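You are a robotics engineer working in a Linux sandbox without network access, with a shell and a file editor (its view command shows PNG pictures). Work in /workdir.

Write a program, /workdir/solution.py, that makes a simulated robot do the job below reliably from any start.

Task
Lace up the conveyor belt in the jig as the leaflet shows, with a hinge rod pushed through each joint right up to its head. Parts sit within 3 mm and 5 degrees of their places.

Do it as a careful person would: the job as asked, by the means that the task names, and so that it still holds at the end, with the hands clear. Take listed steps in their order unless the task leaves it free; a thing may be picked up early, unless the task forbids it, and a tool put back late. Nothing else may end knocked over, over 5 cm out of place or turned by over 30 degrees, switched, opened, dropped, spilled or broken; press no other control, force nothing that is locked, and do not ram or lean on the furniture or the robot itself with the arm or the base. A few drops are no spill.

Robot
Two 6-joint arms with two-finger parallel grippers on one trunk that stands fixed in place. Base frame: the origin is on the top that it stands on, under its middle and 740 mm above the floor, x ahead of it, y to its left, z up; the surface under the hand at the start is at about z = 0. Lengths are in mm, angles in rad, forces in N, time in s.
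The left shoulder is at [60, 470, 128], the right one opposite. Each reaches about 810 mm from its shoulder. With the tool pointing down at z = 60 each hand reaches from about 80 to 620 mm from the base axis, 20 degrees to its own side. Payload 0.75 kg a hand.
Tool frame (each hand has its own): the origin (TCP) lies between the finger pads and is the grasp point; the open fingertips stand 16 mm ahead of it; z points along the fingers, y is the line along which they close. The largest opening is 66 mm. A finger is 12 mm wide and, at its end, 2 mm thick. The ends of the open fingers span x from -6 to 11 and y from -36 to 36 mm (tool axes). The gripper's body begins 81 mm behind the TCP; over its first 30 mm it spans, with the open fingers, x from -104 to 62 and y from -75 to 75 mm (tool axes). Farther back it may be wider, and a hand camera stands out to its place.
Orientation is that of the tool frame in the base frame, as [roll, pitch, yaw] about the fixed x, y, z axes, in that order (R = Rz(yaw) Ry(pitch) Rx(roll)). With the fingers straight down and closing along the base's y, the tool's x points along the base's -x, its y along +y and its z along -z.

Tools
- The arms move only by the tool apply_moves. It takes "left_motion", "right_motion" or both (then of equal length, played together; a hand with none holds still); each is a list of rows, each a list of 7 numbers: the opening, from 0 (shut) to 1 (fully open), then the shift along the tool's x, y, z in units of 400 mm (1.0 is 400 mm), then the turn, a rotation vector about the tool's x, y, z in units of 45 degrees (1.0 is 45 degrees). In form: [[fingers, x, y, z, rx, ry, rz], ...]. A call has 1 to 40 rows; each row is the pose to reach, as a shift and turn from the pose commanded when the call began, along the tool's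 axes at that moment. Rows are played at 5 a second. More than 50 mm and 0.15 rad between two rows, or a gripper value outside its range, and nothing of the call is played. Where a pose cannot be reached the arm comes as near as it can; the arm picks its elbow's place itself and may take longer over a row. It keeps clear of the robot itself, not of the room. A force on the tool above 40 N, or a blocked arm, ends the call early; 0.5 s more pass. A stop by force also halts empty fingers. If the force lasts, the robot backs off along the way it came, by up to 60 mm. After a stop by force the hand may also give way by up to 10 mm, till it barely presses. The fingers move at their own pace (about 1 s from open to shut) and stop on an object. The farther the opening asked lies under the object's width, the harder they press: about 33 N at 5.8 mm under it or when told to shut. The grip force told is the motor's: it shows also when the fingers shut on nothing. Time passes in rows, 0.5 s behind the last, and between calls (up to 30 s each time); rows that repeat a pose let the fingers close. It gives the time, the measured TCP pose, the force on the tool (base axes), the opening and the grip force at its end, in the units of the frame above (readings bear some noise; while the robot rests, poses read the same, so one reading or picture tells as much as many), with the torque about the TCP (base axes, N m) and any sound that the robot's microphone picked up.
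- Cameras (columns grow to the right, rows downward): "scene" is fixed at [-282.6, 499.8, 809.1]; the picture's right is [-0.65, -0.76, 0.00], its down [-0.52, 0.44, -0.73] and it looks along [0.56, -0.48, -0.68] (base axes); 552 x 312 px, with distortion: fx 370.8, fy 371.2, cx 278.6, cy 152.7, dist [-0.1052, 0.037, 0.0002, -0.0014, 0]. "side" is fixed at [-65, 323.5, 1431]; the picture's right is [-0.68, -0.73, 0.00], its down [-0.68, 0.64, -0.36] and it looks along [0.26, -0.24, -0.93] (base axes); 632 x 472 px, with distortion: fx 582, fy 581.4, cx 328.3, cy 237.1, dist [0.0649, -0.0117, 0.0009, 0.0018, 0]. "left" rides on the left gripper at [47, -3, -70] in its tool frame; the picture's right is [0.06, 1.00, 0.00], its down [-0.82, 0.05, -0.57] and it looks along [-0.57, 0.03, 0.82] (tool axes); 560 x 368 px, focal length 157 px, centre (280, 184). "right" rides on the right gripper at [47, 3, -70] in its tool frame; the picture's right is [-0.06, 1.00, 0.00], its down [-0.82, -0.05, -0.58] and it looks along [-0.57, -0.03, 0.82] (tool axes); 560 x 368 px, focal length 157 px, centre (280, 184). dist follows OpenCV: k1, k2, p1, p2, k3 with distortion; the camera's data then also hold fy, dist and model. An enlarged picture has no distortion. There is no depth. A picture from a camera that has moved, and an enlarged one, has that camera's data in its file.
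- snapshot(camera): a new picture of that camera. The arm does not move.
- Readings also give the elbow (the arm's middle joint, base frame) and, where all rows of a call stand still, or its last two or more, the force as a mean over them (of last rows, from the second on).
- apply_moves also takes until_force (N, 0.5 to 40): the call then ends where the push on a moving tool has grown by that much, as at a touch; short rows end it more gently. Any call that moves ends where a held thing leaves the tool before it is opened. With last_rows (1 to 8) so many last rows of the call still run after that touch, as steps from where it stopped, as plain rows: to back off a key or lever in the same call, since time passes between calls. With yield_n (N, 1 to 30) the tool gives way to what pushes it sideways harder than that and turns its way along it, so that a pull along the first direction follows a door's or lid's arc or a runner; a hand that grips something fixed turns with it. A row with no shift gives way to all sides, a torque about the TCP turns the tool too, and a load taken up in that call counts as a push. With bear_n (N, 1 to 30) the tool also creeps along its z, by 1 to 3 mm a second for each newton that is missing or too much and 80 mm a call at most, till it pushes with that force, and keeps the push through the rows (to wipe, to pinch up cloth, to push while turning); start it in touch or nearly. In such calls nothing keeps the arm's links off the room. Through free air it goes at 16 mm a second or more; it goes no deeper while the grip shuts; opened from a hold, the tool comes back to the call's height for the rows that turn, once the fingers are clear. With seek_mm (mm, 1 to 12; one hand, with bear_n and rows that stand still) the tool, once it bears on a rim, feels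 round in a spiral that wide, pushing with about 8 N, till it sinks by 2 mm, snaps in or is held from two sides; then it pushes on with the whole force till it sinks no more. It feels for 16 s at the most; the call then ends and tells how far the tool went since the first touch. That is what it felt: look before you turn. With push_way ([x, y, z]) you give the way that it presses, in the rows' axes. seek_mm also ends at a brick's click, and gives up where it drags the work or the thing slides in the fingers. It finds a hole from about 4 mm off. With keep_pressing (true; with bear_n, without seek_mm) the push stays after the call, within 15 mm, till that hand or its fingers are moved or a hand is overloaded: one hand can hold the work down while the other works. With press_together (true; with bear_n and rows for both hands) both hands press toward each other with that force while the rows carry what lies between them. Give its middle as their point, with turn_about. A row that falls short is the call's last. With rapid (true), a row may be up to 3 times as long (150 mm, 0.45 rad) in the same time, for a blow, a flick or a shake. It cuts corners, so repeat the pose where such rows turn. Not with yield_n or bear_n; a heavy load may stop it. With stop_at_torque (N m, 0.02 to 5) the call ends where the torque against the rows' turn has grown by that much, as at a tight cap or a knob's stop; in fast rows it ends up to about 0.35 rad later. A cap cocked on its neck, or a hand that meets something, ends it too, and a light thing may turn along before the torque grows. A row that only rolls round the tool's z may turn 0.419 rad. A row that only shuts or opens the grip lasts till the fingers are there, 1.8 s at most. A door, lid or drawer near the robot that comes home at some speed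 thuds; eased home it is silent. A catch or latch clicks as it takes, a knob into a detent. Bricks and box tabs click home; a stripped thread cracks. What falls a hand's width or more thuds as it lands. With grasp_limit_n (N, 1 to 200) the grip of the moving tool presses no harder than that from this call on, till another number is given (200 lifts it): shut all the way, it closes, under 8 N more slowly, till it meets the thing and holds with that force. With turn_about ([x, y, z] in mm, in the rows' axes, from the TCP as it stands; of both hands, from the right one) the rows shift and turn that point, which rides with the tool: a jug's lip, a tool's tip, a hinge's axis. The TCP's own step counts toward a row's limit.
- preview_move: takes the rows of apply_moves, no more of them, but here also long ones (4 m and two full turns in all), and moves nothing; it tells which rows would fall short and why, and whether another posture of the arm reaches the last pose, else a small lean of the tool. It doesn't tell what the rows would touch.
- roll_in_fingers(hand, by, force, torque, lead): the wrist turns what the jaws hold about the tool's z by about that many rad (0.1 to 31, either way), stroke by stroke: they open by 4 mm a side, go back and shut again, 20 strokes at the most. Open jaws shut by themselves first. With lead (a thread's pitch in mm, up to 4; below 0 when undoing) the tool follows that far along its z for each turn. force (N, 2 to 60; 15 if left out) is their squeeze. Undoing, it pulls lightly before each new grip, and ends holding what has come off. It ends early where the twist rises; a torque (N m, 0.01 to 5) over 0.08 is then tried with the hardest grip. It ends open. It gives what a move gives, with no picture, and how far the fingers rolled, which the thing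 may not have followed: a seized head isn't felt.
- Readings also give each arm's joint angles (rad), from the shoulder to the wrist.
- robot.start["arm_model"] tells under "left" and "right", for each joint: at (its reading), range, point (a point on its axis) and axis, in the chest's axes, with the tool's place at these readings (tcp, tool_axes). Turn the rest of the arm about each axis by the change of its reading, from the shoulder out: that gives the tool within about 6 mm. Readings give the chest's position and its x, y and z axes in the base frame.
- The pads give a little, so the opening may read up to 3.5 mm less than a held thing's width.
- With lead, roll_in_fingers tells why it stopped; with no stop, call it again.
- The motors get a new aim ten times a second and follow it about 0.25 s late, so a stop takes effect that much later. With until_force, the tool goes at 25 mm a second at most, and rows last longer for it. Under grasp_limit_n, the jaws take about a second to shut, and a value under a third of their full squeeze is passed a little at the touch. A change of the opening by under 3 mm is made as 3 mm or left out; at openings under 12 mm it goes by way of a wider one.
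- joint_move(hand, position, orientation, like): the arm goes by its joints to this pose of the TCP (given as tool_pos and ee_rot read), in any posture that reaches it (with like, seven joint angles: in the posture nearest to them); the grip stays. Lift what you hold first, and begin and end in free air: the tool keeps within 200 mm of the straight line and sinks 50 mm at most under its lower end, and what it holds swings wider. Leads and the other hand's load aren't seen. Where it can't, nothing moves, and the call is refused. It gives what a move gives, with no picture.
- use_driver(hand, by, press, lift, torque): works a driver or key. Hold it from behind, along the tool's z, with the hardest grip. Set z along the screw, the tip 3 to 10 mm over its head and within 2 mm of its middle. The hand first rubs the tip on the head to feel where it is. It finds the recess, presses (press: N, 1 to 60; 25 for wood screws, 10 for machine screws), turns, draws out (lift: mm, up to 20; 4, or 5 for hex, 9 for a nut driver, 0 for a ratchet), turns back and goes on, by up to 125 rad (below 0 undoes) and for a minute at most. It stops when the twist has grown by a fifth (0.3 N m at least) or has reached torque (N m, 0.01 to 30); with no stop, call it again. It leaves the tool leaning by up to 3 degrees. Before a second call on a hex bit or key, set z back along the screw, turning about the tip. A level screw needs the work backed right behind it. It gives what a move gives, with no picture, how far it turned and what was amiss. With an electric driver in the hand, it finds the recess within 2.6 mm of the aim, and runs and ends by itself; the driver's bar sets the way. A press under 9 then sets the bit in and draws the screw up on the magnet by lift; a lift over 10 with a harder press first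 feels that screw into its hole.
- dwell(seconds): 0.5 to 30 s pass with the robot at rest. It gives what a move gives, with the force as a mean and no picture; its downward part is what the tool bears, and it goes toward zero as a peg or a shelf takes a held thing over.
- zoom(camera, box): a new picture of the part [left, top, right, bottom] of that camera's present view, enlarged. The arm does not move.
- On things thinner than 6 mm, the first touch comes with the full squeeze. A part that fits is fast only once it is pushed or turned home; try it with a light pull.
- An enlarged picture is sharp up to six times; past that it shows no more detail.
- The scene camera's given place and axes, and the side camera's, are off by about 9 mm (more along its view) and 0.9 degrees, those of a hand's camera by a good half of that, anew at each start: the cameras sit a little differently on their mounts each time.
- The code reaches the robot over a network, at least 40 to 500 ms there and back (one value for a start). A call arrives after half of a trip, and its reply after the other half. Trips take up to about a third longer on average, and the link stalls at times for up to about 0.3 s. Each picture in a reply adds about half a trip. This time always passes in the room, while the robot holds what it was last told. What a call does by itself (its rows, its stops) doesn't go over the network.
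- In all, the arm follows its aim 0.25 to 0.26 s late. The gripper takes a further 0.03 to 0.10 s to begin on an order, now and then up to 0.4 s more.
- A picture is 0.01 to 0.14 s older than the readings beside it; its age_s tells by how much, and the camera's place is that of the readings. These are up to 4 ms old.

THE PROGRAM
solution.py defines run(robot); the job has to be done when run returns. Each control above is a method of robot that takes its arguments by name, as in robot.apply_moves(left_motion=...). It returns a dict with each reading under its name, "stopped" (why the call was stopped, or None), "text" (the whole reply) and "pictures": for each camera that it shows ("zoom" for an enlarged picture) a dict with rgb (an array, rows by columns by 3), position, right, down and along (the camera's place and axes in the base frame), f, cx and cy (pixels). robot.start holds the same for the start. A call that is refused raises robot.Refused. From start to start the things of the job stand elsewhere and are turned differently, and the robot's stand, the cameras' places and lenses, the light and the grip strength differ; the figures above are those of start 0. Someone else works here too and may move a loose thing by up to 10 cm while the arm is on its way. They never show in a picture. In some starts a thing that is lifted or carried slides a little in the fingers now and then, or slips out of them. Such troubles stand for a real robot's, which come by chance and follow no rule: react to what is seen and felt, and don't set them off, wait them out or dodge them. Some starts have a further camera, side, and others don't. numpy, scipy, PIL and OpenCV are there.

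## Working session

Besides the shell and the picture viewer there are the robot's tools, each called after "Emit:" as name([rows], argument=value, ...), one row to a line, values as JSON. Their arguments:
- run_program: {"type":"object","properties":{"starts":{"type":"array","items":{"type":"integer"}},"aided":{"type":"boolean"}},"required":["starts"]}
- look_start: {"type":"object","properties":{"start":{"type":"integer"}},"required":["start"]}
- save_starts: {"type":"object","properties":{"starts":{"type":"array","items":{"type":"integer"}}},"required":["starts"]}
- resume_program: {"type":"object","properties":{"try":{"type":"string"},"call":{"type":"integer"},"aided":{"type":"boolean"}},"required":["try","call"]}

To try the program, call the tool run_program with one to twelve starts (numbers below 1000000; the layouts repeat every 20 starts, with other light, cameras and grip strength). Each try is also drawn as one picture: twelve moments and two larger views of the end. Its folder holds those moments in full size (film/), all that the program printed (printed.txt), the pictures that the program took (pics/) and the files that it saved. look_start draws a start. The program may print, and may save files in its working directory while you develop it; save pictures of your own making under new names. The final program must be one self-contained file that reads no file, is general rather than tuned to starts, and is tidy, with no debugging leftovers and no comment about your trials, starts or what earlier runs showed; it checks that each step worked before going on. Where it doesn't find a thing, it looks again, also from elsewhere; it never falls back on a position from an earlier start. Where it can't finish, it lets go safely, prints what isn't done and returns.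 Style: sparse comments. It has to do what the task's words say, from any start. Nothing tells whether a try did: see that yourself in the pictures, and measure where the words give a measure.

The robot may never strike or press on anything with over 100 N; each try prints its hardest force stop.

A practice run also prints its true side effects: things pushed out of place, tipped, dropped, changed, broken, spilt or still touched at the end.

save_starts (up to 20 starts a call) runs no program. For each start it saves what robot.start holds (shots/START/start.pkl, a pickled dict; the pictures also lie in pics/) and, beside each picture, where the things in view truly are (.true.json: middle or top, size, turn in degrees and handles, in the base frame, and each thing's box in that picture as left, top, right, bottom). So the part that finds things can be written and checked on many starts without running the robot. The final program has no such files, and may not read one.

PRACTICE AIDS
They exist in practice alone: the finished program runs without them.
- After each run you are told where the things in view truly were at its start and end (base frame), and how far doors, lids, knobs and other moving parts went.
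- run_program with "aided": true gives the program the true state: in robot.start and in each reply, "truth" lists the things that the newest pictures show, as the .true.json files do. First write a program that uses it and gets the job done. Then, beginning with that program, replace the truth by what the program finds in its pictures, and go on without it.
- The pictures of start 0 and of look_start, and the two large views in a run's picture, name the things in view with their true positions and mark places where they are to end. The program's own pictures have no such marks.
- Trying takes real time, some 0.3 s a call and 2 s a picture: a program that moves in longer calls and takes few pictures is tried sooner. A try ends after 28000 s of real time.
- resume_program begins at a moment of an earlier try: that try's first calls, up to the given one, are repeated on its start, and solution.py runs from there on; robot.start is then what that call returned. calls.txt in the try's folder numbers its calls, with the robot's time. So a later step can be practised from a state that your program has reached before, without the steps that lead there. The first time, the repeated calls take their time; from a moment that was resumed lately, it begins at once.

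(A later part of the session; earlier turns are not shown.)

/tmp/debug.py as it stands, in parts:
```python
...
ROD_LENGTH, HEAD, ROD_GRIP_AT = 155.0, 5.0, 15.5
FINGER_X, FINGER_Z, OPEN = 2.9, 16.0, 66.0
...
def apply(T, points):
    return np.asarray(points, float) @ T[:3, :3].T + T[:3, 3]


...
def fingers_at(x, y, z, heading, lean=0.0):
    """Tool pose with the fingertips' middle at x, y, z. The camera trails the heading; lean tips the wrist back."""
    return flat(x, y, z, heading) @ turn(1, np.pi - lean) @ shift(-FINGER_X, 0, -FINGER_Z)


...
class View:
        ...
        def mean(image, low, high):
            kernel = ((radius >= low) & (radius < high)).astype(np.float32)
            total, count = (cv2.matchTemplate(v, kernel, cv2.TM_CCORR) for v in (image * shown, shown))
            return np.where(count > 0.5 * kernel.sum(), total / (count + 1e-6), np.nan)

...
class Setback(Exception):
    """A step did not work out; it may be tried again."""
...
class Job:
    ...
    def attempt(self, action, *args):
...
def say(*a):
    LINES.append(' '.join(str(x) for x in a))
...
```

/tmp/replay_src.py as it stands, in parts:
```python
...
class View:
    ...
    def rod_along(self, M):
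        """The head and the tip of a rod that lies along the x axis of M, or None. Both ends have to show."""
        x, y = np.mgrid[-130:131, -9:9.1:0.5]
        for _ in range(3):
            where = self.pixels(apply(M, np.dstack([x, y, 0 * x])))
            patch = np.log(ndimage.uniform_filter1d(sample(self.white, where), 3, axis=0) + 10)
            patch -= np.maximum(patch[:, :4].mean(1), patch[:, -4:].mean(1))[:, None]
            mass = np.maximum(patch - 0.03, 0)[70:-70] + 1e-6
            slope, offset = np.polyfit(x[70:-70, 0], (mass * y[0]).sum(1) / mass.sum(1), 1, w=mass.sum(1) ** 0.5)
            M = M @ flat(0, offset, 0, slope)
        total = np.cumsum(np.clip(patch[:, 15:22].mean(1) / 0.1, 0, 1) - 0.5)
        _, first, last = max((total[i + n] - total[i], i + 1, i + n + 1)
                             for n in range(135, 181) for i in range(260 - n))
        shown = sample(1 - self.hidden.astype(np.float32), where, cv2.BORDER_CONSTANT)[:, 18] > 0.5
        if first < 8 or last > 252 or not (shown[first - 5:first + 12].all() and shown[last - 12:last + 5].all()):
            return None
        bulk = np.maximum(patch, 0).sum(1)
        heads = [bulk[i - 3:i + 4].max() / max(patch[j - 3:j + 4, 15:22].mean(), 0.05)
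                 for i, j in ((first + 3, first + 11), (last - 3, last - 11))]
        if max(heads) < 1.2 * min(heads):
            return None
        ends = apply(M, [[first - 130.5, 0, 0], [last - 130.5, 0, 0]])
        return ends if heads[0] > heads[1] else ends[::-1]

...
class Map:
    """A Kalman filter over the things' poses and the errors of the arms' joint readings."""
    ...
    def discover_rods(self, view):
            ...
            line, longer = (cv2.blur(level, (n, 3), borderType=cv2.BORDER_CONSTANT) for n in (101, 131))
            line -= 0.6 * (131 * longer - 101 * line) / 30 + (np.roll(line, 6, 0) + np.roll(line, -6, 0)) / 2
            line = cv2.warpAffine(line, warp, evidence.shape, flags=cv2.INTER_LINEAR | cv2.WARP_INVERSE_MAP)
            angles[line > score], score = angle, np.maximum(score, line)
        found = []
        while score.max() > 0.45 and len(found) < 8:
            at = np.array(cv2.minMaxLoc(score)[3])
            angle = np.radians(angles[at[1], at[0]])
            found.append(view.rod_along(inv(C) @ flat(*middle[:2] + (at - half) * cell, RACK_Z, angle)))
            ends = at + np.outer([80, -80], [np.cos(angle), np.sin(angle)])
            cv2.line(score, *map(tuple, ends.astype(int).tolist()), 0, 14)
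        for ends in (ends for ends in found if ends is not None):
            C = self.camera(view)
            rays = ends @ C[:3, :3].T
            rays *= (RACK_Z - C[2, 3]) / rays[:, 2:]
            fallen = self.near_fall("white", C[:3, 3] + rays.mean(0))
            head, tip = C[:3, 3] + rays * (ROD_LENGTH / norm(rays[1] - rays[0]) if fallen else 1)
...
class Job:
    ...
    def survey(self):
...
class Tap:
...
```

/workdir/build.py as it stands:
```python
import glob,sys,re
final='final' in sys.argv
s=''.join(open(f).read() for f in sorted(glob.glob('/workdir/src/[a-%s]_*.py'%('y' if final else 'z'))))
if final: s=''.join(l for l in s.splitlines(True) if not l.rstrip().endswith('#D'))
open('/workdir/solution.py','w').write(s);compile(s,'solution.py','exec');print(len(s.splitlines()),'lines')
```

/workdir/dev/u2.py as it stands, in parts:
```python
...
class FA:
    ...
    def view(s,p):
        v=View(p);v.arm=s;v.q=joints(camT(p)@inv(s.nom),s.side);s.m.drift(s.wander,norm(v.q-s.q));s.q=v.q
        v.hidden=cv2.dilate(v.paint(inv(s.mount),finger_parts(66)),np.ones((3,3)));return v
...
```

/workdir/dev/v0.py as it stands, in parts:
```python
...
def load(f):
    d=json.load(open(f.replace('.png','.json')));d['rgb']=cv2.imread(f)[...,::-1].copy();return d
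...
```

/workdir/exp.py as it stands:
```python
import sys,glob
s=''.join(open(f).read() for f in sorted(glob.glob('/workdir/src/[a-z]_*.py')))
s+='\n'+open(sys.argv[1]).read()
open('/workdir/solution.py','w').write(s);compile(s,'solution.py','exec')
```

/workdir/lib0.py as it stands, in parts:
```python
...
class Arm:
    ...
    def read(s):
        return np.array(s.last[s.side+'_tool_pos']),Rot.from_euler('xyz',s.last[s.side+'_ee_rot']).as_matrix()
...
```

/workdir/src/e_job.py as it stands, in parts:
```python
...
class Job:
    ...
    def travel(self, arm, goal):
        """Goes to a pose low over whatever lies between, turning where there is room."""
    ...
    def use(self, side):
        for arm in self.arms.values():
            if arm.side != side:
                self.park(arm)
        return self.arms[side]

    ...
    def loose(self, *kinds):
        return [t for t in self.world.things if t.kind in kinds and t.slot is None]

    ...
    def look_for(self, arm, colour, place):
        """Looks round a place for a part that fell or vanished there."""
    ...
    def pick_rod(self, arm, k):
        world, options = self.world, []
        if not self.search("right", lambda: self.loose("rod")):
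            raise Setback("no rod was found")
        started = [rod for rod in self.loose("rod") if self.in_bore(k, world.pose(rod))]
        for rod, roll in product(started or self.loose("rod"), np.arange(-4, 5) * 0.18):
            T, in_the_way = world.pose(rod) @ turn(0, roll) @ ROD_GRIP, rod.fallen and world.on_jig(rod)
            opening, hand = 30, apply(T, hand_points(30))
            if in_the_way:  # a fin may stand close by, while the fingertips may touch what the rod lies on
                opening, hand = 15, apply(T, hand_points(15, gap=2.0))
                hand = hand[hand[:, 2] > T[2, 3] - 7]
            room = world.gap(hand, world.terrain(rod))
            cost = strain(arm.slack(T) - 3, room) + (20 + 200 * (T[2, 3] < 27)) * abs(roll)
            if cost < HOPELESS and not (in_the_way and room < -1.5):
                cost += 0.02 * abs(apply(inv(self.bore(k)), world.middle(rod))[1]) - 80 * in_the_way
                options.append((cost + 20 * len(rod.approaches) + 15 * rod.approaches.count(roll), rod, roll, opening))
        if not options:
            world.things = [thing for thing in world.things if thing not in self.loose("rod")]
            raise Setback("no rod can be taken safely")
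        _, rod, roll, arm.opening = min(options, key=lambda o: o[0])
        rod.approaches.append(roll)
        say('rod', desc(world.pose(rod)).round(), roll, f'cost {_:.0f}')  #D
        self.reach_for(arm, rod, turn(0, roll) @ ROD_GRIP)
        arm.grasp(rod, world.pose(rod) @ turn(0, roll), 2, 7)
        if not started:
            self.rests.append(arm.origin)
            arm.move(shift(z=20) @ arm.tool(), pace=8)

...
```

View /tmp/m.png

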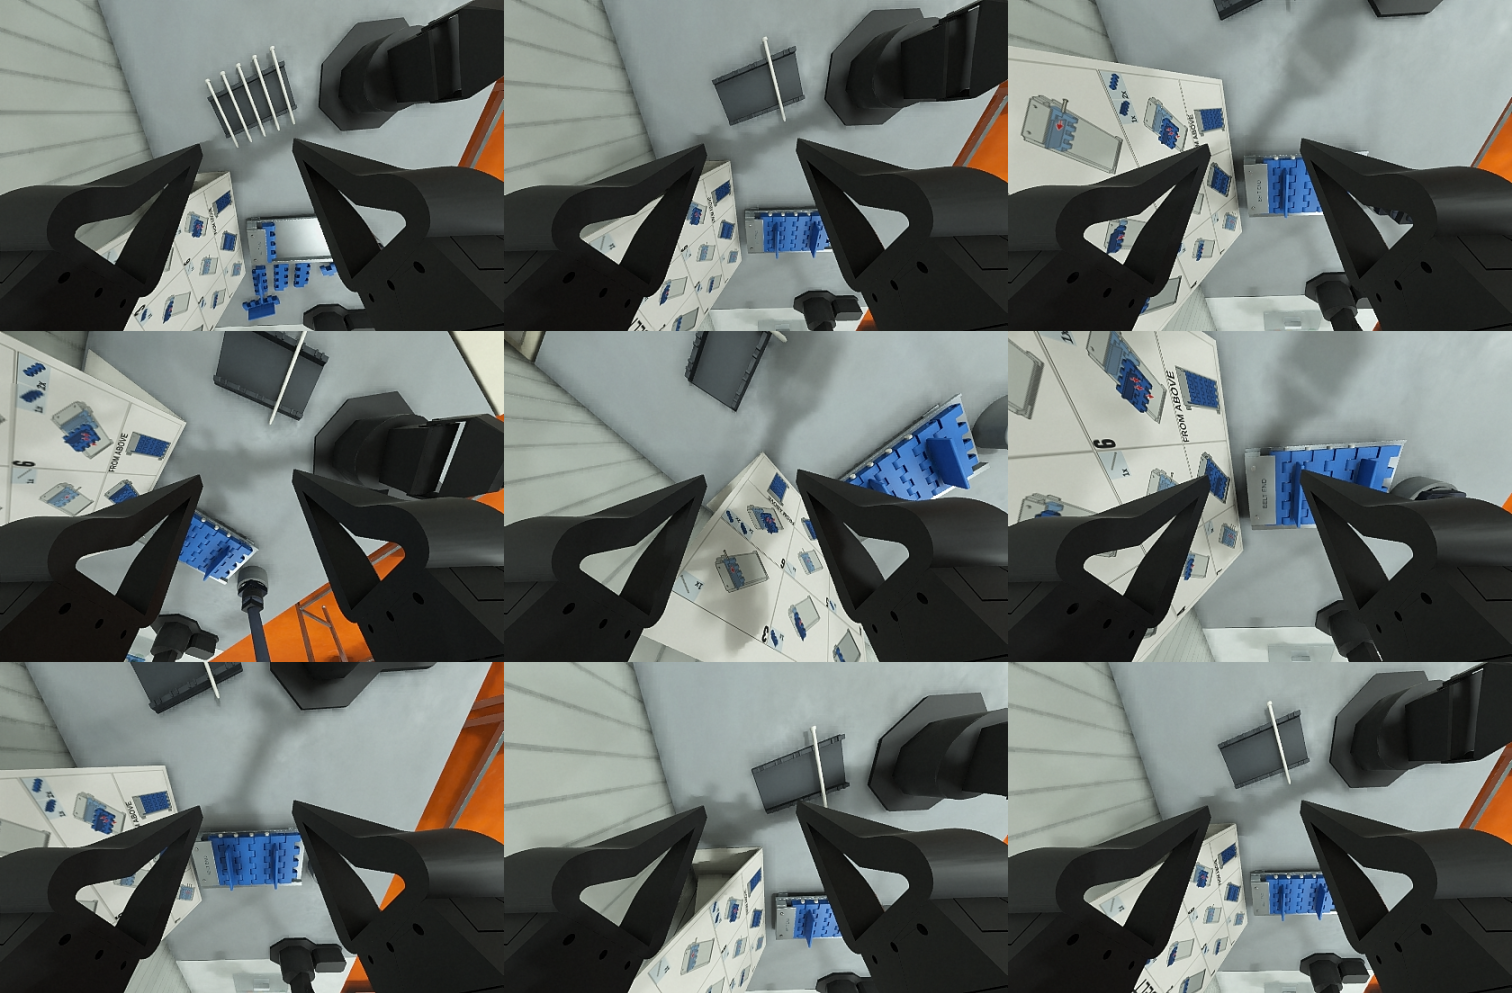

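```bash
cd /workdir && cat dev/replay.py; cat > e17.py <<'E'

def _run(robot):
    job = Job(robot)
    job.attempt(job.survey)
E
python exp.py e17.py
```

```text
"""dev/replay.py RUN : feeds the recorded replies to the present code until the calls differ in kind"""
import sys,pickle,glob,os,numpy as np
src=''.join(open(f).read() for f in sorted(glob.glob('/workdir/src/[a-z]_*.py')))
open('/tmp/replay_src.py','w').write(src)
exec(compile(src,'/tmp/replay_src.py','exec'))
SAVE=len(sys.argv)>2
R,_=pickle.load(open(f'/workdir/runs/{sys.argv[1]}/rec.pkl','rb'))
class End(BaseException): pass
class Fake:
    start=R[0][2]; i=0
    class Refused(Exception): pass
    def __getattr__(s,name):
        def call(**kw):
            j=s.i+1
            if name in('snapshot','zoom'):
                while j<len(R) and R[j][0] not in('snapshot','zoom'): j+=1
            elif j<len(R) and R[j][0] in('snapshot','zoom'): return R[max(k for k in range(j) if 'left_tool_pos' in R[k][2])][2]
            if j>=len(R) or (name in('snapshot','zoom') and R[j][0]!=name): raise End()
            s.i=j; return R[j][2]
        return call
os.makedirs('/tmp/rp',exist_ok=True); os.chdir('/tmp/rp')
try: _run(Tap(Fake()))
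except (End,KeyError): pass
print('\n'.join(LINES))
```

Emit:
run_program(starts=[250])

```text
start 250: the program ran to its end; ended at 56 s after 25 calls; force stops 0; side effects: none; picture: runs/066_start250/film.png
truly, at the start (base frame, mm): flight module middle [347.0, 328.0, 26.0], turned 20.0 degrees; hinge rod middle [247.0, -470.0, 25.0], turned 18.0 degrees; flat belt module middle [38.0, 119.0, 8.0], turned -158.0 degrees; hinge rod middle [282.0, -459.0, 25.0], turned -162.0 degrees; flat belt module middle [181.0, 142.0, 8.0], turned -92.0 degrees; hinge rod middle [315.0, -448.0, 25.0], turned -162.0 degrees; flight module middle [341.0, 180.0, 26.0], turned -89.0 degrees; hinge rod middle [348.0, -438.0, 25.0], turned -162.0 degrees; flat belt module middle [260.0, 157.0, 8.0], turned -91.0 degrees; hinge rod middle [382.0, -427.0, 25.0], turned -162.0 degrees; rod rack middle [315.0, -449.0, 13.0], turned -72.0 degrees; leaflet middle [489.0, -75.0, 133.0], turned -90.0 degrees
truly, at the end (base frame, mm): flight module middle [347.0, 328.0, 26.0], turned 20.0 degrees; hinge rod middle [247.0, -470.0, 25.0], turned 18.0 degrees; flat belt module middle [38.0, 119.0, 8.0], turned -158.0 degrees; hinge rod middle [282.0, -459.0, 25.0], turned -162.0 degrees; flat belt module middle [181.0, 142.0, 8.0], turned -92.0 degrees; hinge rod middle [315.0, -448.0, 25.0], turned -162.0 degrees; flight module middle [341.0, 180.0, 26.0], turned -89.0 degrees; hinge rod middle [348.0, -438.0, 25.0], turned -162.0 degrees; flat belt module middle [260.0, 157.0, 8.0], turned -91.0 degrees; hinge rod middle [382.0, -427.0, 25.0], turned -162.0 degrees; leaflet middle [489.0, -75.0, 133.0], turned -90.0 degrees; rod rack middle [315.0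, -449.0, 13.0], turned -72.0 degrees
```

```bash
cd /workdir && cp final_v6.py solution.py && cut -c1-250 runs/066_start250/log.txt; cat > dev/rodscan.py <<'E'
"""dev/rodscan.py RUN... : replays the survey's right-hand pictures and reports each rod candidate"""
import sys,pickle,glob,os,numpy as np
src=''.join(open(f).read() for f in sorted(glob.glob('/workdir/src/[a-z]_*.py')))
src=src.replace("        if first < 8 or last > 252","        NOTE.append(f'len{last-first}')\n        if first < 8 or last > 252")
src=src.replace("        if max(heads) < 1.2","        NOTE.append(f'h{max(heads)/min(heads):.2f}')\n        if max(heads) < 1.2")
src=src.replace("            found.append(view.rod_along","            NOTE.append(f'| sc{score.max():.2f}')\n            found.append(view.rod_along")
NOTE=[]
exec(compile(src,'/tmp/replay_src.py','exec'))
SAVE=False
class End(BaseException): pass
class Fake:
    i=0
    def __init__(s): s.start=R[0][2]
    class Refused(Exception): pass
    def __getattr__(s,name):
        def call(**kw):
            j=s.i+1
            if name in('snapshot','zoom'):
                while j<len(R) and R[j][0] not in('snapshot','zoom'): j+=1
            elif j<len(R) and R[j][0] in('snapshot','zoom'): return R[max(k for k in range(j) if 'left_tool_pos' in R[k][2])][2]
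            if j>=len(R) or (name in('snapshot','zoom') and R[j][0]!=name): raise End()
            if name=='snapshot' and kw['camera']=='left': raise End()
            s.i=j; return R[j][2]
        return call
_d=Map.discover_rods
def d(self,view):
    NOTE.clear(); n=len(getattr(view,'notes',[])); _d(self,view)
    print('  ',' '.join(NOTE),'=>',*getattr(view,'notes',[])[n:],'rods',sum(t.kind=='rod' for t in self.things))
Map.discover_rods=d
for run in sys.argv[1:]:
    R,_=pickle.load(open(f'/workdir/runs/{run}/rec.pkl','rb')); print(run)
    try: Job(Tap(Fake())).survey()
    except (End,KeyError): pass
E
OPENBLAS_NUM_THREADS=1 python dev/rodscan.py 066_start250
```

```text
route [51.4]
route [68.]
  [3] call 7 r end*:0.26/4/s0.3 flat*:0.21/7/s1.9 end*:0.34/5/s0.1 flat*:0.50/9/s1.5 end*:1.00/14/s1.0 flat*:0.38/15/s1.1 flight*:0.09/3/s0.7 rod*:0.99/59/s0.1 rod*:0.98/62/s0.2 rod*:0.99/58/s0.1 rod*:0.98/59/s0.1
route [29.7]
  [4] call 9 r end0:0.94/23/s0.5 rod:1.00/36/s0.6 rod:1.00/28/s0.5 rod:1.00/19/s0.2 flat*:0.17/6/s0.7 flight*:0.16/6/s1.4 flat*:0.31/7/s0.5 flight*:0.16/5/s0.7 flat*:0.35/8/s0.6 flight*:0.25/7/s0.1 flat*:1.00/26/s0.2 flat*:1.00/23/s0.4
route [29.4]
  [5] call 11 r rod:1.00/69/s0.6 rod:1.00/64/s0.2 rod:1.00/79/s0.5 rod:1.00/60/s0.2 flat*:0.27/11/s1.5 flight*:0.14/11/s0.9 flat*:0.08/6/s0.6 flight*:0.08/6/s2.7
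route [3.2]
  [6] call 13 r rod:0.97/75/s0.9 rod:0.98/75/s0.4 rod:1.00/48/s0.2 end0:1.00/10/s0.5 flat*:0.39/11/s1.4 flight*:0.31/8/s0.6 flat*:0.12/6/s1.7 flight*:0.09/5/s1.6
route [2.9]
  [7] call 15 r end0:0.90/35/s0.2 flat:1.00/34/s0.6 flat:1.00/16/s0.3 flat*:0.16/19/s1.1 flight*:0.15/17/s1.3 flat*:0.17/10/s2.3 flight*:0.17/10/s2.3 flat*:0.21/26/s1.0 flight*:0.19/22/s0.9
route [20.]
  [8] call 17 r end0:0.97/20/s0.2 rod:1.00/23/s0.6 rod:1.00/41/s0.3 rod:1.00/48/s0.2 rod:1.00/55/s0.1 flat*:0.22/7/s0.2 flight*:0.27/8/s0.4 flat*:0.57/13/s0.8 flight*:0.19/5/s0.6 flat*:0.17/4/s0.6 flat*:1.00/23/s0.3 flight*:0.19/5/s0.2 flat*:0.35/6/s
route [5.5]
  [9] call 19 r rod:1.00/59/s0.2 rod:0.99/53/s0.4 rod:0.97/46/s0.4 rod:1.00/66/s0.3
route [46.6]
  [10] call 21 l flat:0.87/34/s0.7 flat:0.89/22/s1.3 flight*:0.98/59/s1.5 flight*:0.92/39/s0.8
route [36.9]
  [11] call 23 l flight:0.96/72/s1.9 flight:0.96/101/s4.4 flat:0.96/68/s1.4 flat:0.97/35/s1.6 end0:0.92/13/s0.4 flat:0.70/20/s0.6 flat*:0.74/19/s0.7 flat*:0.10/4/s0.8 flight*:0.08/4/s0.7
route [26.7]
  [12] call 25 l end0:0.93/24/s0.5 flight:0.90/106/s2.6 flat:0.90/33/s1.4 flat:0.94/25/s0.3 flight:0.97/126/s1.4 flat:0.88/30/s1.0 flat*:0.14/12/s0.8 flight*:0.15/13/s0.3 flat*:0.07/8/s0.8 flight*:0.07/8/s0.8
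map end[302. -46.  -1.]0 rod[ 362. -512.  107.]0 rod[ 262. -542.  107.]0 rod[ 395. -502.  107.]0 rod[ 329. -522.  107.]0 flat[259. 158.  -2.]-22 flat[180. 144.  -4.]-60 flat[ 37. 123. 111.]-60 flight[350. 328. 109.]60 flight[341. 180.   0.]27
066_start250
   | sc0.84 len157 h1.75 | sc0.82 len156 h1.25 | sc0.81 len157 h2.07 | sc0.79 len157 h1.20 | sc0.79 len156 h1.11 => rod*:0.99/59/s0.1 rod*:0.98/62/s0.2 rod*:0.99/58/s0.1 rod*:0.98/59/s0.1 rods 4
    => rods 4
   | sc0.78 len149 => rods 4
    => rods 4
    => rods 4
   | sc0.46 len135 => rods 4
   | sc0.77 len152 => rods 4
```

```bash
cd /workdir && export OPENBLAS_NUM_THREADS=1; ls -d runs/05[89]_* runs/061_* | sed 's#runs/##' > /tmp/l; (head -n 18 /tmp/l | xargs timeout 400 python dev/rodscan.py > /tmp/a.txt 2>&1 &  tail -n 18 /tmp/l | xargs timeout 400 python dev/rodscan.py > /tmp/b.txt 2>&1; wait); cat /tmp/a.txt /tmp/b.txt | python -c "
import sys,re
for l in sys.stdin:
    if l[0]!=' ': print(); print(l.strip()[9:],'L',int(l.strip()[9:])%20,end=': ')
    else: print(' '.join(re.findall(r'h(\d\.\d)',l)),'>',l.split()[-1],end=' | ')
"
```

```text
1018 L 18: 1.7 1.5 1.4 1.7 > 4 | 1.4 > 4 | 1.5 > 5 | 
1026 L 6: 1.6 2.3 1.8 1.6 > 4 | 1.6 > 5 | 
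1027 L 7: 1.4 1.6 2.3 1.3 > 4 |  > 4 | 1.2 > 5 | 
1047 L 7: 2.1 1.7 1.8 1.3 1.5 > 5 | 6.4 > 5 | 
1103 L 3: 1.7 1.7 1.7 1.7 2.2 > 5 |  > 5 | 
1108 L 8: 1.5 1.3 1.7 1.5 > 4 |  > 4 | 1.3 > 5 | 
1109 L 9: 1.5 1.5 1.7 > 3 |  > 3 | 1.3 1.6 > 5 | 
1119 L 19: 1.5 1.2 1.6 1.4 > 4 | 1.5 > 5 | 
1131 L 11: 1.6 1.2 > 2 | 2.1 1.1 1.8 > 4 | 1.6 > 5 | 
1133 L 13: 1.6 2.0 1.5 1.5 2.1 > 5 |  > 5 | 
1137 L 17: 1.8 1.8 1.5 1.3 > 4 |  > 4 | 1.7 > 5 | 
1142 L 2: 2.1 1.7 1.0 1.2 1.4 > 4 | 1.7 > 5 | 
1000 L 0: 1.6 1.6 1.7 > 3 |  > 3 |  > 3 | 1.7 1.6 > 5 | 
1014 L 14: 1.5 1.6 1.5 1.6 1.5 > 5 | 1.0 > 5 | 
1030 L 10: 1.2 1.3 1.6 1.2 1.6 > 5 |  > 5 | 
1081 L 1: 1.8 1.7 1.4 1.6 1.5 > 5 | 8.5 > 5 | 
1084 L 4: 1.5 1.2 2.0 1.9 1.7 > 5 |  > 5 | 
1087 L 7: 2.0 1.4 1.4 1.6 1.8 > 5 | 4.5 > 5 | 
1113 L 13: 1.6 1.6 1.7 1.6 > 4 | 1.6 > 5 | 
1137 L 17: 1.7 1.6 1.4 1.6 > 4 |  > 4 | 1.5 > 5 | 
1147 L 7: 1.5 1.7 1.4 1.6 > 4 |  > 4 | 1.5 > 5 | 
1157 L 17: 1.8 2.3 1.4 > 3 |  > 3 | 1.9 1.6 > 5 | 
1161 L 1: 1.2 1.7 1.6 1.7 1.8 > 5 |  > 5 | 
1169 L 9: 1.5 1.4 > 2 | 1.5 1.6 > 4 | 1.7 > 5 | 
1029 L 9: 1.4 1.7 1.5 > 3 | 1.3 4.1 > 3 | 1.5 1.2 > 5 | 
1031 L 11: 2.2 1.4 1.7 > 3 | 1.5 2.1 > 5 | 
1032 L 12: 1.6 2.5 2.0 1.2 1.4 2.0 > 5 | 1.0 > 5 | 
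1063 L 3: 1.8 1.3 1.7 1.6 1.5 1.9 > 5 | 1.3 > 5 | 
1076 L 16: 1.4 1.3 1.1 > 2 | 1.1 3.7 > 2 | 2.1 1.4 1.5 > 5 | 
1080 L 0: 1.5 1.7 > 2 | 1.0 > 2 | 1.8 > 3 | 2.2 > 4 |  > 4 |  > 4 |  > 4 | 
1083 L 3: 1.6 1.0 1.7 2.0 2.7 1.9 1.2 > 5 | 1.1 > 5 | 
1084 L 4: 2.6 1.3 2.1 1.5 1.8 3.5 > 5 |  > 5 | 
1092 L 12: 1.8 1.4 1.6 1.9 2.0 > 5 | 1.1 > 5 | 
1099 L 19: 1.4 1.2 1.4 1.3 > 4 | 1.3 4.5 > 5 | 
1122 L 2: 1.8 2.1 1.4 1.7 2.0 > 5 |  > 5 | 
1148 L 8: 1.3 1.4 1.7 1.8 > 4 |  > 4 | 1.5 > 5 | 
```

```bash
cd /workdir && python - <<'E'
p='src/e_job.py'; s=open(p).read()
old="""        if not self.search("right", lambda: self.loose("rod")):
            raise Setback("no rod was found")
"""
new="""        if not self.search("right", lambda: self.loose("rod")) and self.rests:
            self.look_for(arm, "white", np.mean([apply(T, [ROD_LENGTH / 2, 0, 0]) for T in self.rests], axis=0))
        if not self.loose("rod"):
            raise Setback("no rod was found")
"""
assert old in s
open(p,'w').write(s.replace(old,new))
E
cat > e18.py <<'E'

_pick_rod, _search = Job.pick_rod, Job.search
SEEN = set()
def pick_rod(self, arm, k):
    if self.rests and k not in SEEN:
        SEEN.add(k)
        self.world.things = [t for t in self.world.things if t.kind != 'rod']
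        say('FORGET', k)
    _pick_rod(self, arm, k)
def search(self, side, enough, at_least=0):
    if side == 'right' and self.rests:
        if not enough():
            arm = self.use(side); arm.opening = OPEN
            self.travel(arm, fingers_at(400, -450, 220, np.pi / 2, -0.2))
        return enough()
    return _search(self, side, enough, at_least)
Job.pick_rod, Job.search = pick_rod, search
E
python exp.py e18.py
```

```text
(no output)
```

Emit:
run_program(starts=[250,1080,247,192])

```text
start 250: the program ran to its end; ended at 641 s after 396 calls; force stops 0; side effects: none; picture: runs/067_start250/film.png
truly, at the start (base frame, mm): flight module middle [347.0, 328.0, 26.0], turned 20.0 degrees; hinge rod middle [247.0, -470.0, 25.0], turned 18.0 degrees; flat belt module middle [38.0, 119.0, 8.0], turned -158.0 degrees; hinge rod middle [282.0, -459.0, 25.0], turned -162.0 degrees; flat belt module middle [181.0, 142.0, 8.0], turned -92.0 degrees; hinge rod middle [315.0, -448.0, 25.0], turned -162.0 degrees; flight module middle [341.0, 180.0, 26.0], turned -89.0 degrees; hinge rod middle [348.0, -438.0, 25.0], turned -162.0 degrees; flat belt module middle [260.0, 157.0, 8.0], turned -91.0 degrees; hinge rod middle [382.0, -427.0, 25.0], turned -162.0 degrees; rod rack middle [315.0, -449.0, 13.0], turned -72.0 degrees; leaflet middle [489.0, -75.0, 133.0], turned -90.0 degrees
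truly, at the end (base frame, mm): flight module middle [267.0, -44.0, 54.0], turned 90.0 degrees; hinge rod middle [286.0, -48.0, 36.0], turned 0.0 degrees; flat belt module middle [230.0, -44.0, 36.0], turned -90.0 degrees; hinge rod middle [249.0, -47.0, 35.0], turned 180.0 degrees; flat belt module middle [192.0, -44.0, 36.0], turned -90.0 degrees; hinge rod middle [211.0, -48.0, 35.0], turned 180.0 degrees; flight module middle [154.0, -44.0, 54.0], turned -90.0 degrees; hinge rod middle [174.0, -47.0, 35.0], turned 180.0 degrees; flat belt module middle [116.0, -44.0, 36.0], turned -90.0 degrees; hinge rod middle [135.0, -47.0, 35.0], turned 180.0 degrees; rod rack middle [311.0, -450.0, 13.0], turned -73.0 degrees; leaflet middle [489.0, -75.0, 133.0], turned -90.0 degrees; family tray lid middle [205.0, 745.0, 14.0], turned 0.0 degrees
The belt is laced.

start 1080: the program ran to its end; ended at 656 s after 411 calls; force stops 0; side effects: none; picture: runs/067_start1080/film.png
truly, at the start (base frame, mm): flight module middle [263.0, 316.0, 26.0], turned 25.0 degrees; hinge rod middle [349.0, -331.0, 25.0], turned -29.0 degrees; flat belt module middle [153.0, 104.0, 8.0], turned 46.0 degrees; hinge rod middle [381.0, -349.0, 25.0], turned 151.0 degrees; flat belt module middle [325.0, 160.0, 8.0], turned -77.0 degrees; hinge rod middle [412.0, -366.0, 25.0], turned 151.0 degrees; flight module middle [500.0, 170.0, 26.0], turned -92.0 degrees; hinge rod middle [442.0, -383.0, 25.0], turned 151.0 degrees; flat belt module middle [421.0, 208.0, 8.0], turned -93.0 degrees; hinge rod middle [473.0, -400.0, 25.0], turned 151.0 degrees; rod rack middle [411.0, -366.0, 13.0], turned -119.0 degrees
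truly, at the end (base frame, mm): flight module middle [417.0, -44.0, 54.0], turned -90.0 degrees; hinge rod middle [399.0, -47.0, 35.0], turned 0.0 degrees; flat belt module middle [380.0, -44.0, 36.0], turned 90.0 degrees; hinge rod middle [361.0, -47.0, 35.0], turned -180.0 degrees; flat belt module middle [342.0, -44.0, 36.0], turned -90.0 degrees; hinge rod middle [323.0, -47.0, 35.0], turned 180.0 degrees; flight module middle [304.0, -44.0, 54.0], turned -90.0 degrees; hinge rod middle [436.0, -48.0, 36.0], turned 180.0 degrees; flat belt module middle [266.0, -44.0, 36.0], turned -91.0 degrees; hinge rod middle [285.0, -47.0, 35.0], turned 180.0 degrees; rod rack middle [410.0, -366.0, 13.0], turned -120.0 degrees; family tray lid middle [355.0, 745.0, 14.0], turned 0.0 degrees
The belt is laced.

start 247: the program ran to its end; ended at 734 s after 407 calls; force stops 0; side effects: none; picture: runs/067_start247/film.png
truly, at the start (base frame, mm): flight module middle [241.0, 410.0, 26.0], turned 130.0 degrees; hinge rod middle [197.0, -331.0, 25.0], turned -14.0 degrees; flat belt module middle [125.0, 100.0, 8.0], turned 29.0 degrees; hinge rod middle [232.0, -340.0, 25.0], turned 166.0 degrees; flat belt module middle [303.0, 224.0, 8.0], turned -73.0 degrees; hinge rod middle [266.0, -348.0, 25.0], turned 166.0 degrees; flight module middle [550.0, 275.0, 26.0], turned -115.0 degrees; hinge rod middle [300.0, -357.0, 25.0], turned 166.0 degrees; flat belt module middle [398.0, 175.0, 8.0], turned 90.0 degrees; hinge rod middle [334.0, -365.0, 25.0], turned 166.0 degrees; rod rack middle [265.0, -349.0, 13.0], turned -104.0 degrees
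truly, at the end (base frame, mm): flight module middle [417.0, 6.0, 54.0], turned -90.0 degrees; hinge rod middle [284.0, 3.0, 35.0], turned 0.0 degrees; flat belt module middle [342.0, 6.0, 36.0], turned 90.0 degrees; hinge rod middle [361.0, 3.0, 35.0], turned -180.0 degrees; flat belt module middle [380.0, 6.0, 36.0], turned -90.0 degrees; hinge rod middle [399.0, 3.0, 35.0], turned -180.0 degrees; flight module middle [303.0, 6.0, 54.0], turned -90.0 degrees; hinge rod middle [322.0, 3.0, 35.0], turned 180.0 degrees; flat belt module middle [265.0, 6.0, 36.0], turned 90.0 degrees; hinge rod middle [436.0, 2.0, 36.0], turned 180.0 degrees; rod rack middle [260.0, -348.0, 13.0], turned -104.0 degrees
The belt is laced.

start 192: the program ran to its end; ended at 850 s after 417 calls; force stops 0; side effects: none; picture: runs/067_start192/film.png
truly, at the start (base frame, mm): flight module middle [238.0, 381.0, 26.0], turned -41.0 degrees; hinge rod middle [247.0, -441.0, 25.0], turned -6.0 degrees; flat belt module middle [25.0, 192.0, 8.0], turned -157.0 degrees; hinge rod middle [284.0, -445.0, 25.0], turned 174.0 degrees; flat belt module middle [257.0, 185.0, 8.0], turned -96.0 degrees; hinge rod middle [318.0, -449.0, 25.0], turned 174.0 degrees; flight module middle [559.0, 216.0, 26.0], turned 142.0 degrees; hinge rod middle [353.0, -453.0, 25.0], turned 174.0 degrees; flat belt module middle [387.0, 183.0, 8.0], turned -83.0 degrees; hinge rod middle [388.0, -457.0, 25.0], turned 174.0 degrees; rod rack middle [318.0, -449.0, 13.0], turned -96.0 degrees; leaflet middle [573.0, -137.0, 133.0], turned -94.0 degrees
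truly, at the end (base frame, mm): flight module middle [367.0, -44.0, 54.0], turned 90.0 degrees; hinge rod middle [236.0, -48.0, 35.0], turned -1.0 degrees; flat belt module middle [292.0, -44.0, 36.0], turned -90.0 degrees; hinge rod middle [311.0, -47.0, 35.0], turned 180.0 degrees; flat belt module middle [330.0, -44.0, 36.0], turned -90.0 degrees; hinge rod middle [273.0, -47.0, 35.0], turned 180.0 degrees; flight module middle [254.0, -45.0, 54.0], turned -90.0 degrees; hinge rod middle [349.0, -47.0, 35.0], turned -180.0 degrees; flat belt module middle [217.0, -45.0, 36.0], turned -90.0 degrees; hinge rod middle [386.0, -48.0, 36.0], turned 180.0 degrees; rod rack middle [315.0, -449.0, 13.0], turned -97.0 degrees; leaflet middle [573.0, -137.0, 133.0], turned -94.0 degrees; family tray lid middle [305.0, 745.0, 14.0], turned 0.0 degrees
Setback: the right arm was stopped
Setback: the right arm was stopped
The belt is laced.
```

```bash
cd /workdir; for s in 250 1080 247 192; do awk '/^FORGET/{n=0;f=1} f&&/^  \[/{n++} /^found/&&f{printf "looks %d rods %d; ", n, gsub(/rod/,"rod"); f=0}' runs/067_start$s/log.txt; echo; done; python - <<'E'
import pickle
R,L=pickle.load(open('runs/067_start192/rec.pkl','rb'))
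for i,(n,kw,r) in enumerate(R):
    if n=='apply_moves' and (r['stopped'] or 'short' in r['text']):
        t=r['text'].split('\n')
        print(i,r['stopped'],[x[:170] for x in t if x.startswith(('right hand','right_tool','right_joint an','right_ft'))])
E
grep -B4 "^STOP" runs/067_start192/log.txt | cut -c1-130
```

```text
looks 1 rods 2; looks 1 rods 2; looks 1 rods 1; looks 1 rods 1; 
looks 1 rods 2; looks 1 rods 1; looks 2 rods 1; looks 3 rods 1; 
looks 1 rods 1; looks 1 rods 1; looks 2 rods 2; looks 2 rods 1; 
looks 2 rods 2; looks 2 rods 2; looks 2 rods 2; looks 2 rods 1; 
290 None ['right_tool_pos: [193.7, -496.5, 105.7]', 'right_ft_force: [0.9, 0.7, 2.2]', 'right_joint angles: [-0.442, -0.663, 0.0, 2.571, 0.173, 1.306, -1.99]', "right hand out of reach, approached as far as the arm can: row 13 (row 13: the arm would meet the robot's body; short by 4.0 mm and 0.0 rad)"]
343 None ['right_tool_pos: [191.9, -498.3, 105.4]', 'right_ft_force: [1.3, 1.0, 2.6]', 'right_joint angles: [-0.447, -0.672, 0.0, 2.574, 0.164, 1.306, -1.995]', "right hand out of reach, approached as far as the arm can: row 13 (row 13: the arm would meet the robot's body; short by 5.0 mm and 0.017 rad)"]
  [87] call 289 r flat5:0.97/12/s0.2 rod*:0.96/86/s0.8 rod*:0.93/67/s0.6
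found rod[ 309. -525.   25.    0.   -1.   83.] rod[ 238. -517.   28.    0.   -1.   83.]
rod [ 238. -517.   28.    0.   -1.   83.] 0.0 cost 1
route [10.8]
STOP 290 None time_s: 596.2
--
  [101] call 342 r flat5:0.97/12/s0.3 rod*:0.93/72/s0.6
found rod[ 237. -518.   27.    0.   -1.   83.]
rod [ 237. -518.   27.    0.   -1.   83.] 0.0 cost 1
route [8.5]
STOP 343 None time_s: 700.3
```

```bash
cd /workdir && python build.py final && grep -n "say(\|shown(\|#D\|LOG\|SHOTS\|FITS\|MARKS\|REPLIES\|traceback\|FORCED\|SEEN" solution.py; awk 'length>120' solution.py; diff final_v6.py solution.py; cp solution.py final_v7.py; cp -r src src_bak13
```

```text
1601 lines
1397c1397,1399
<         if not self.search("right", lambda: self.loose("rod")):
---
>         if not self.search("right", lambda: self.loose("rod")) and self.rests:
>             self.look_for(arm, "white", np.mean([apply(T, [ROD_LENGTH / 2, 0, 0]) for T in self.rests], axis=0))
>         if not self.loose("rod"):
```

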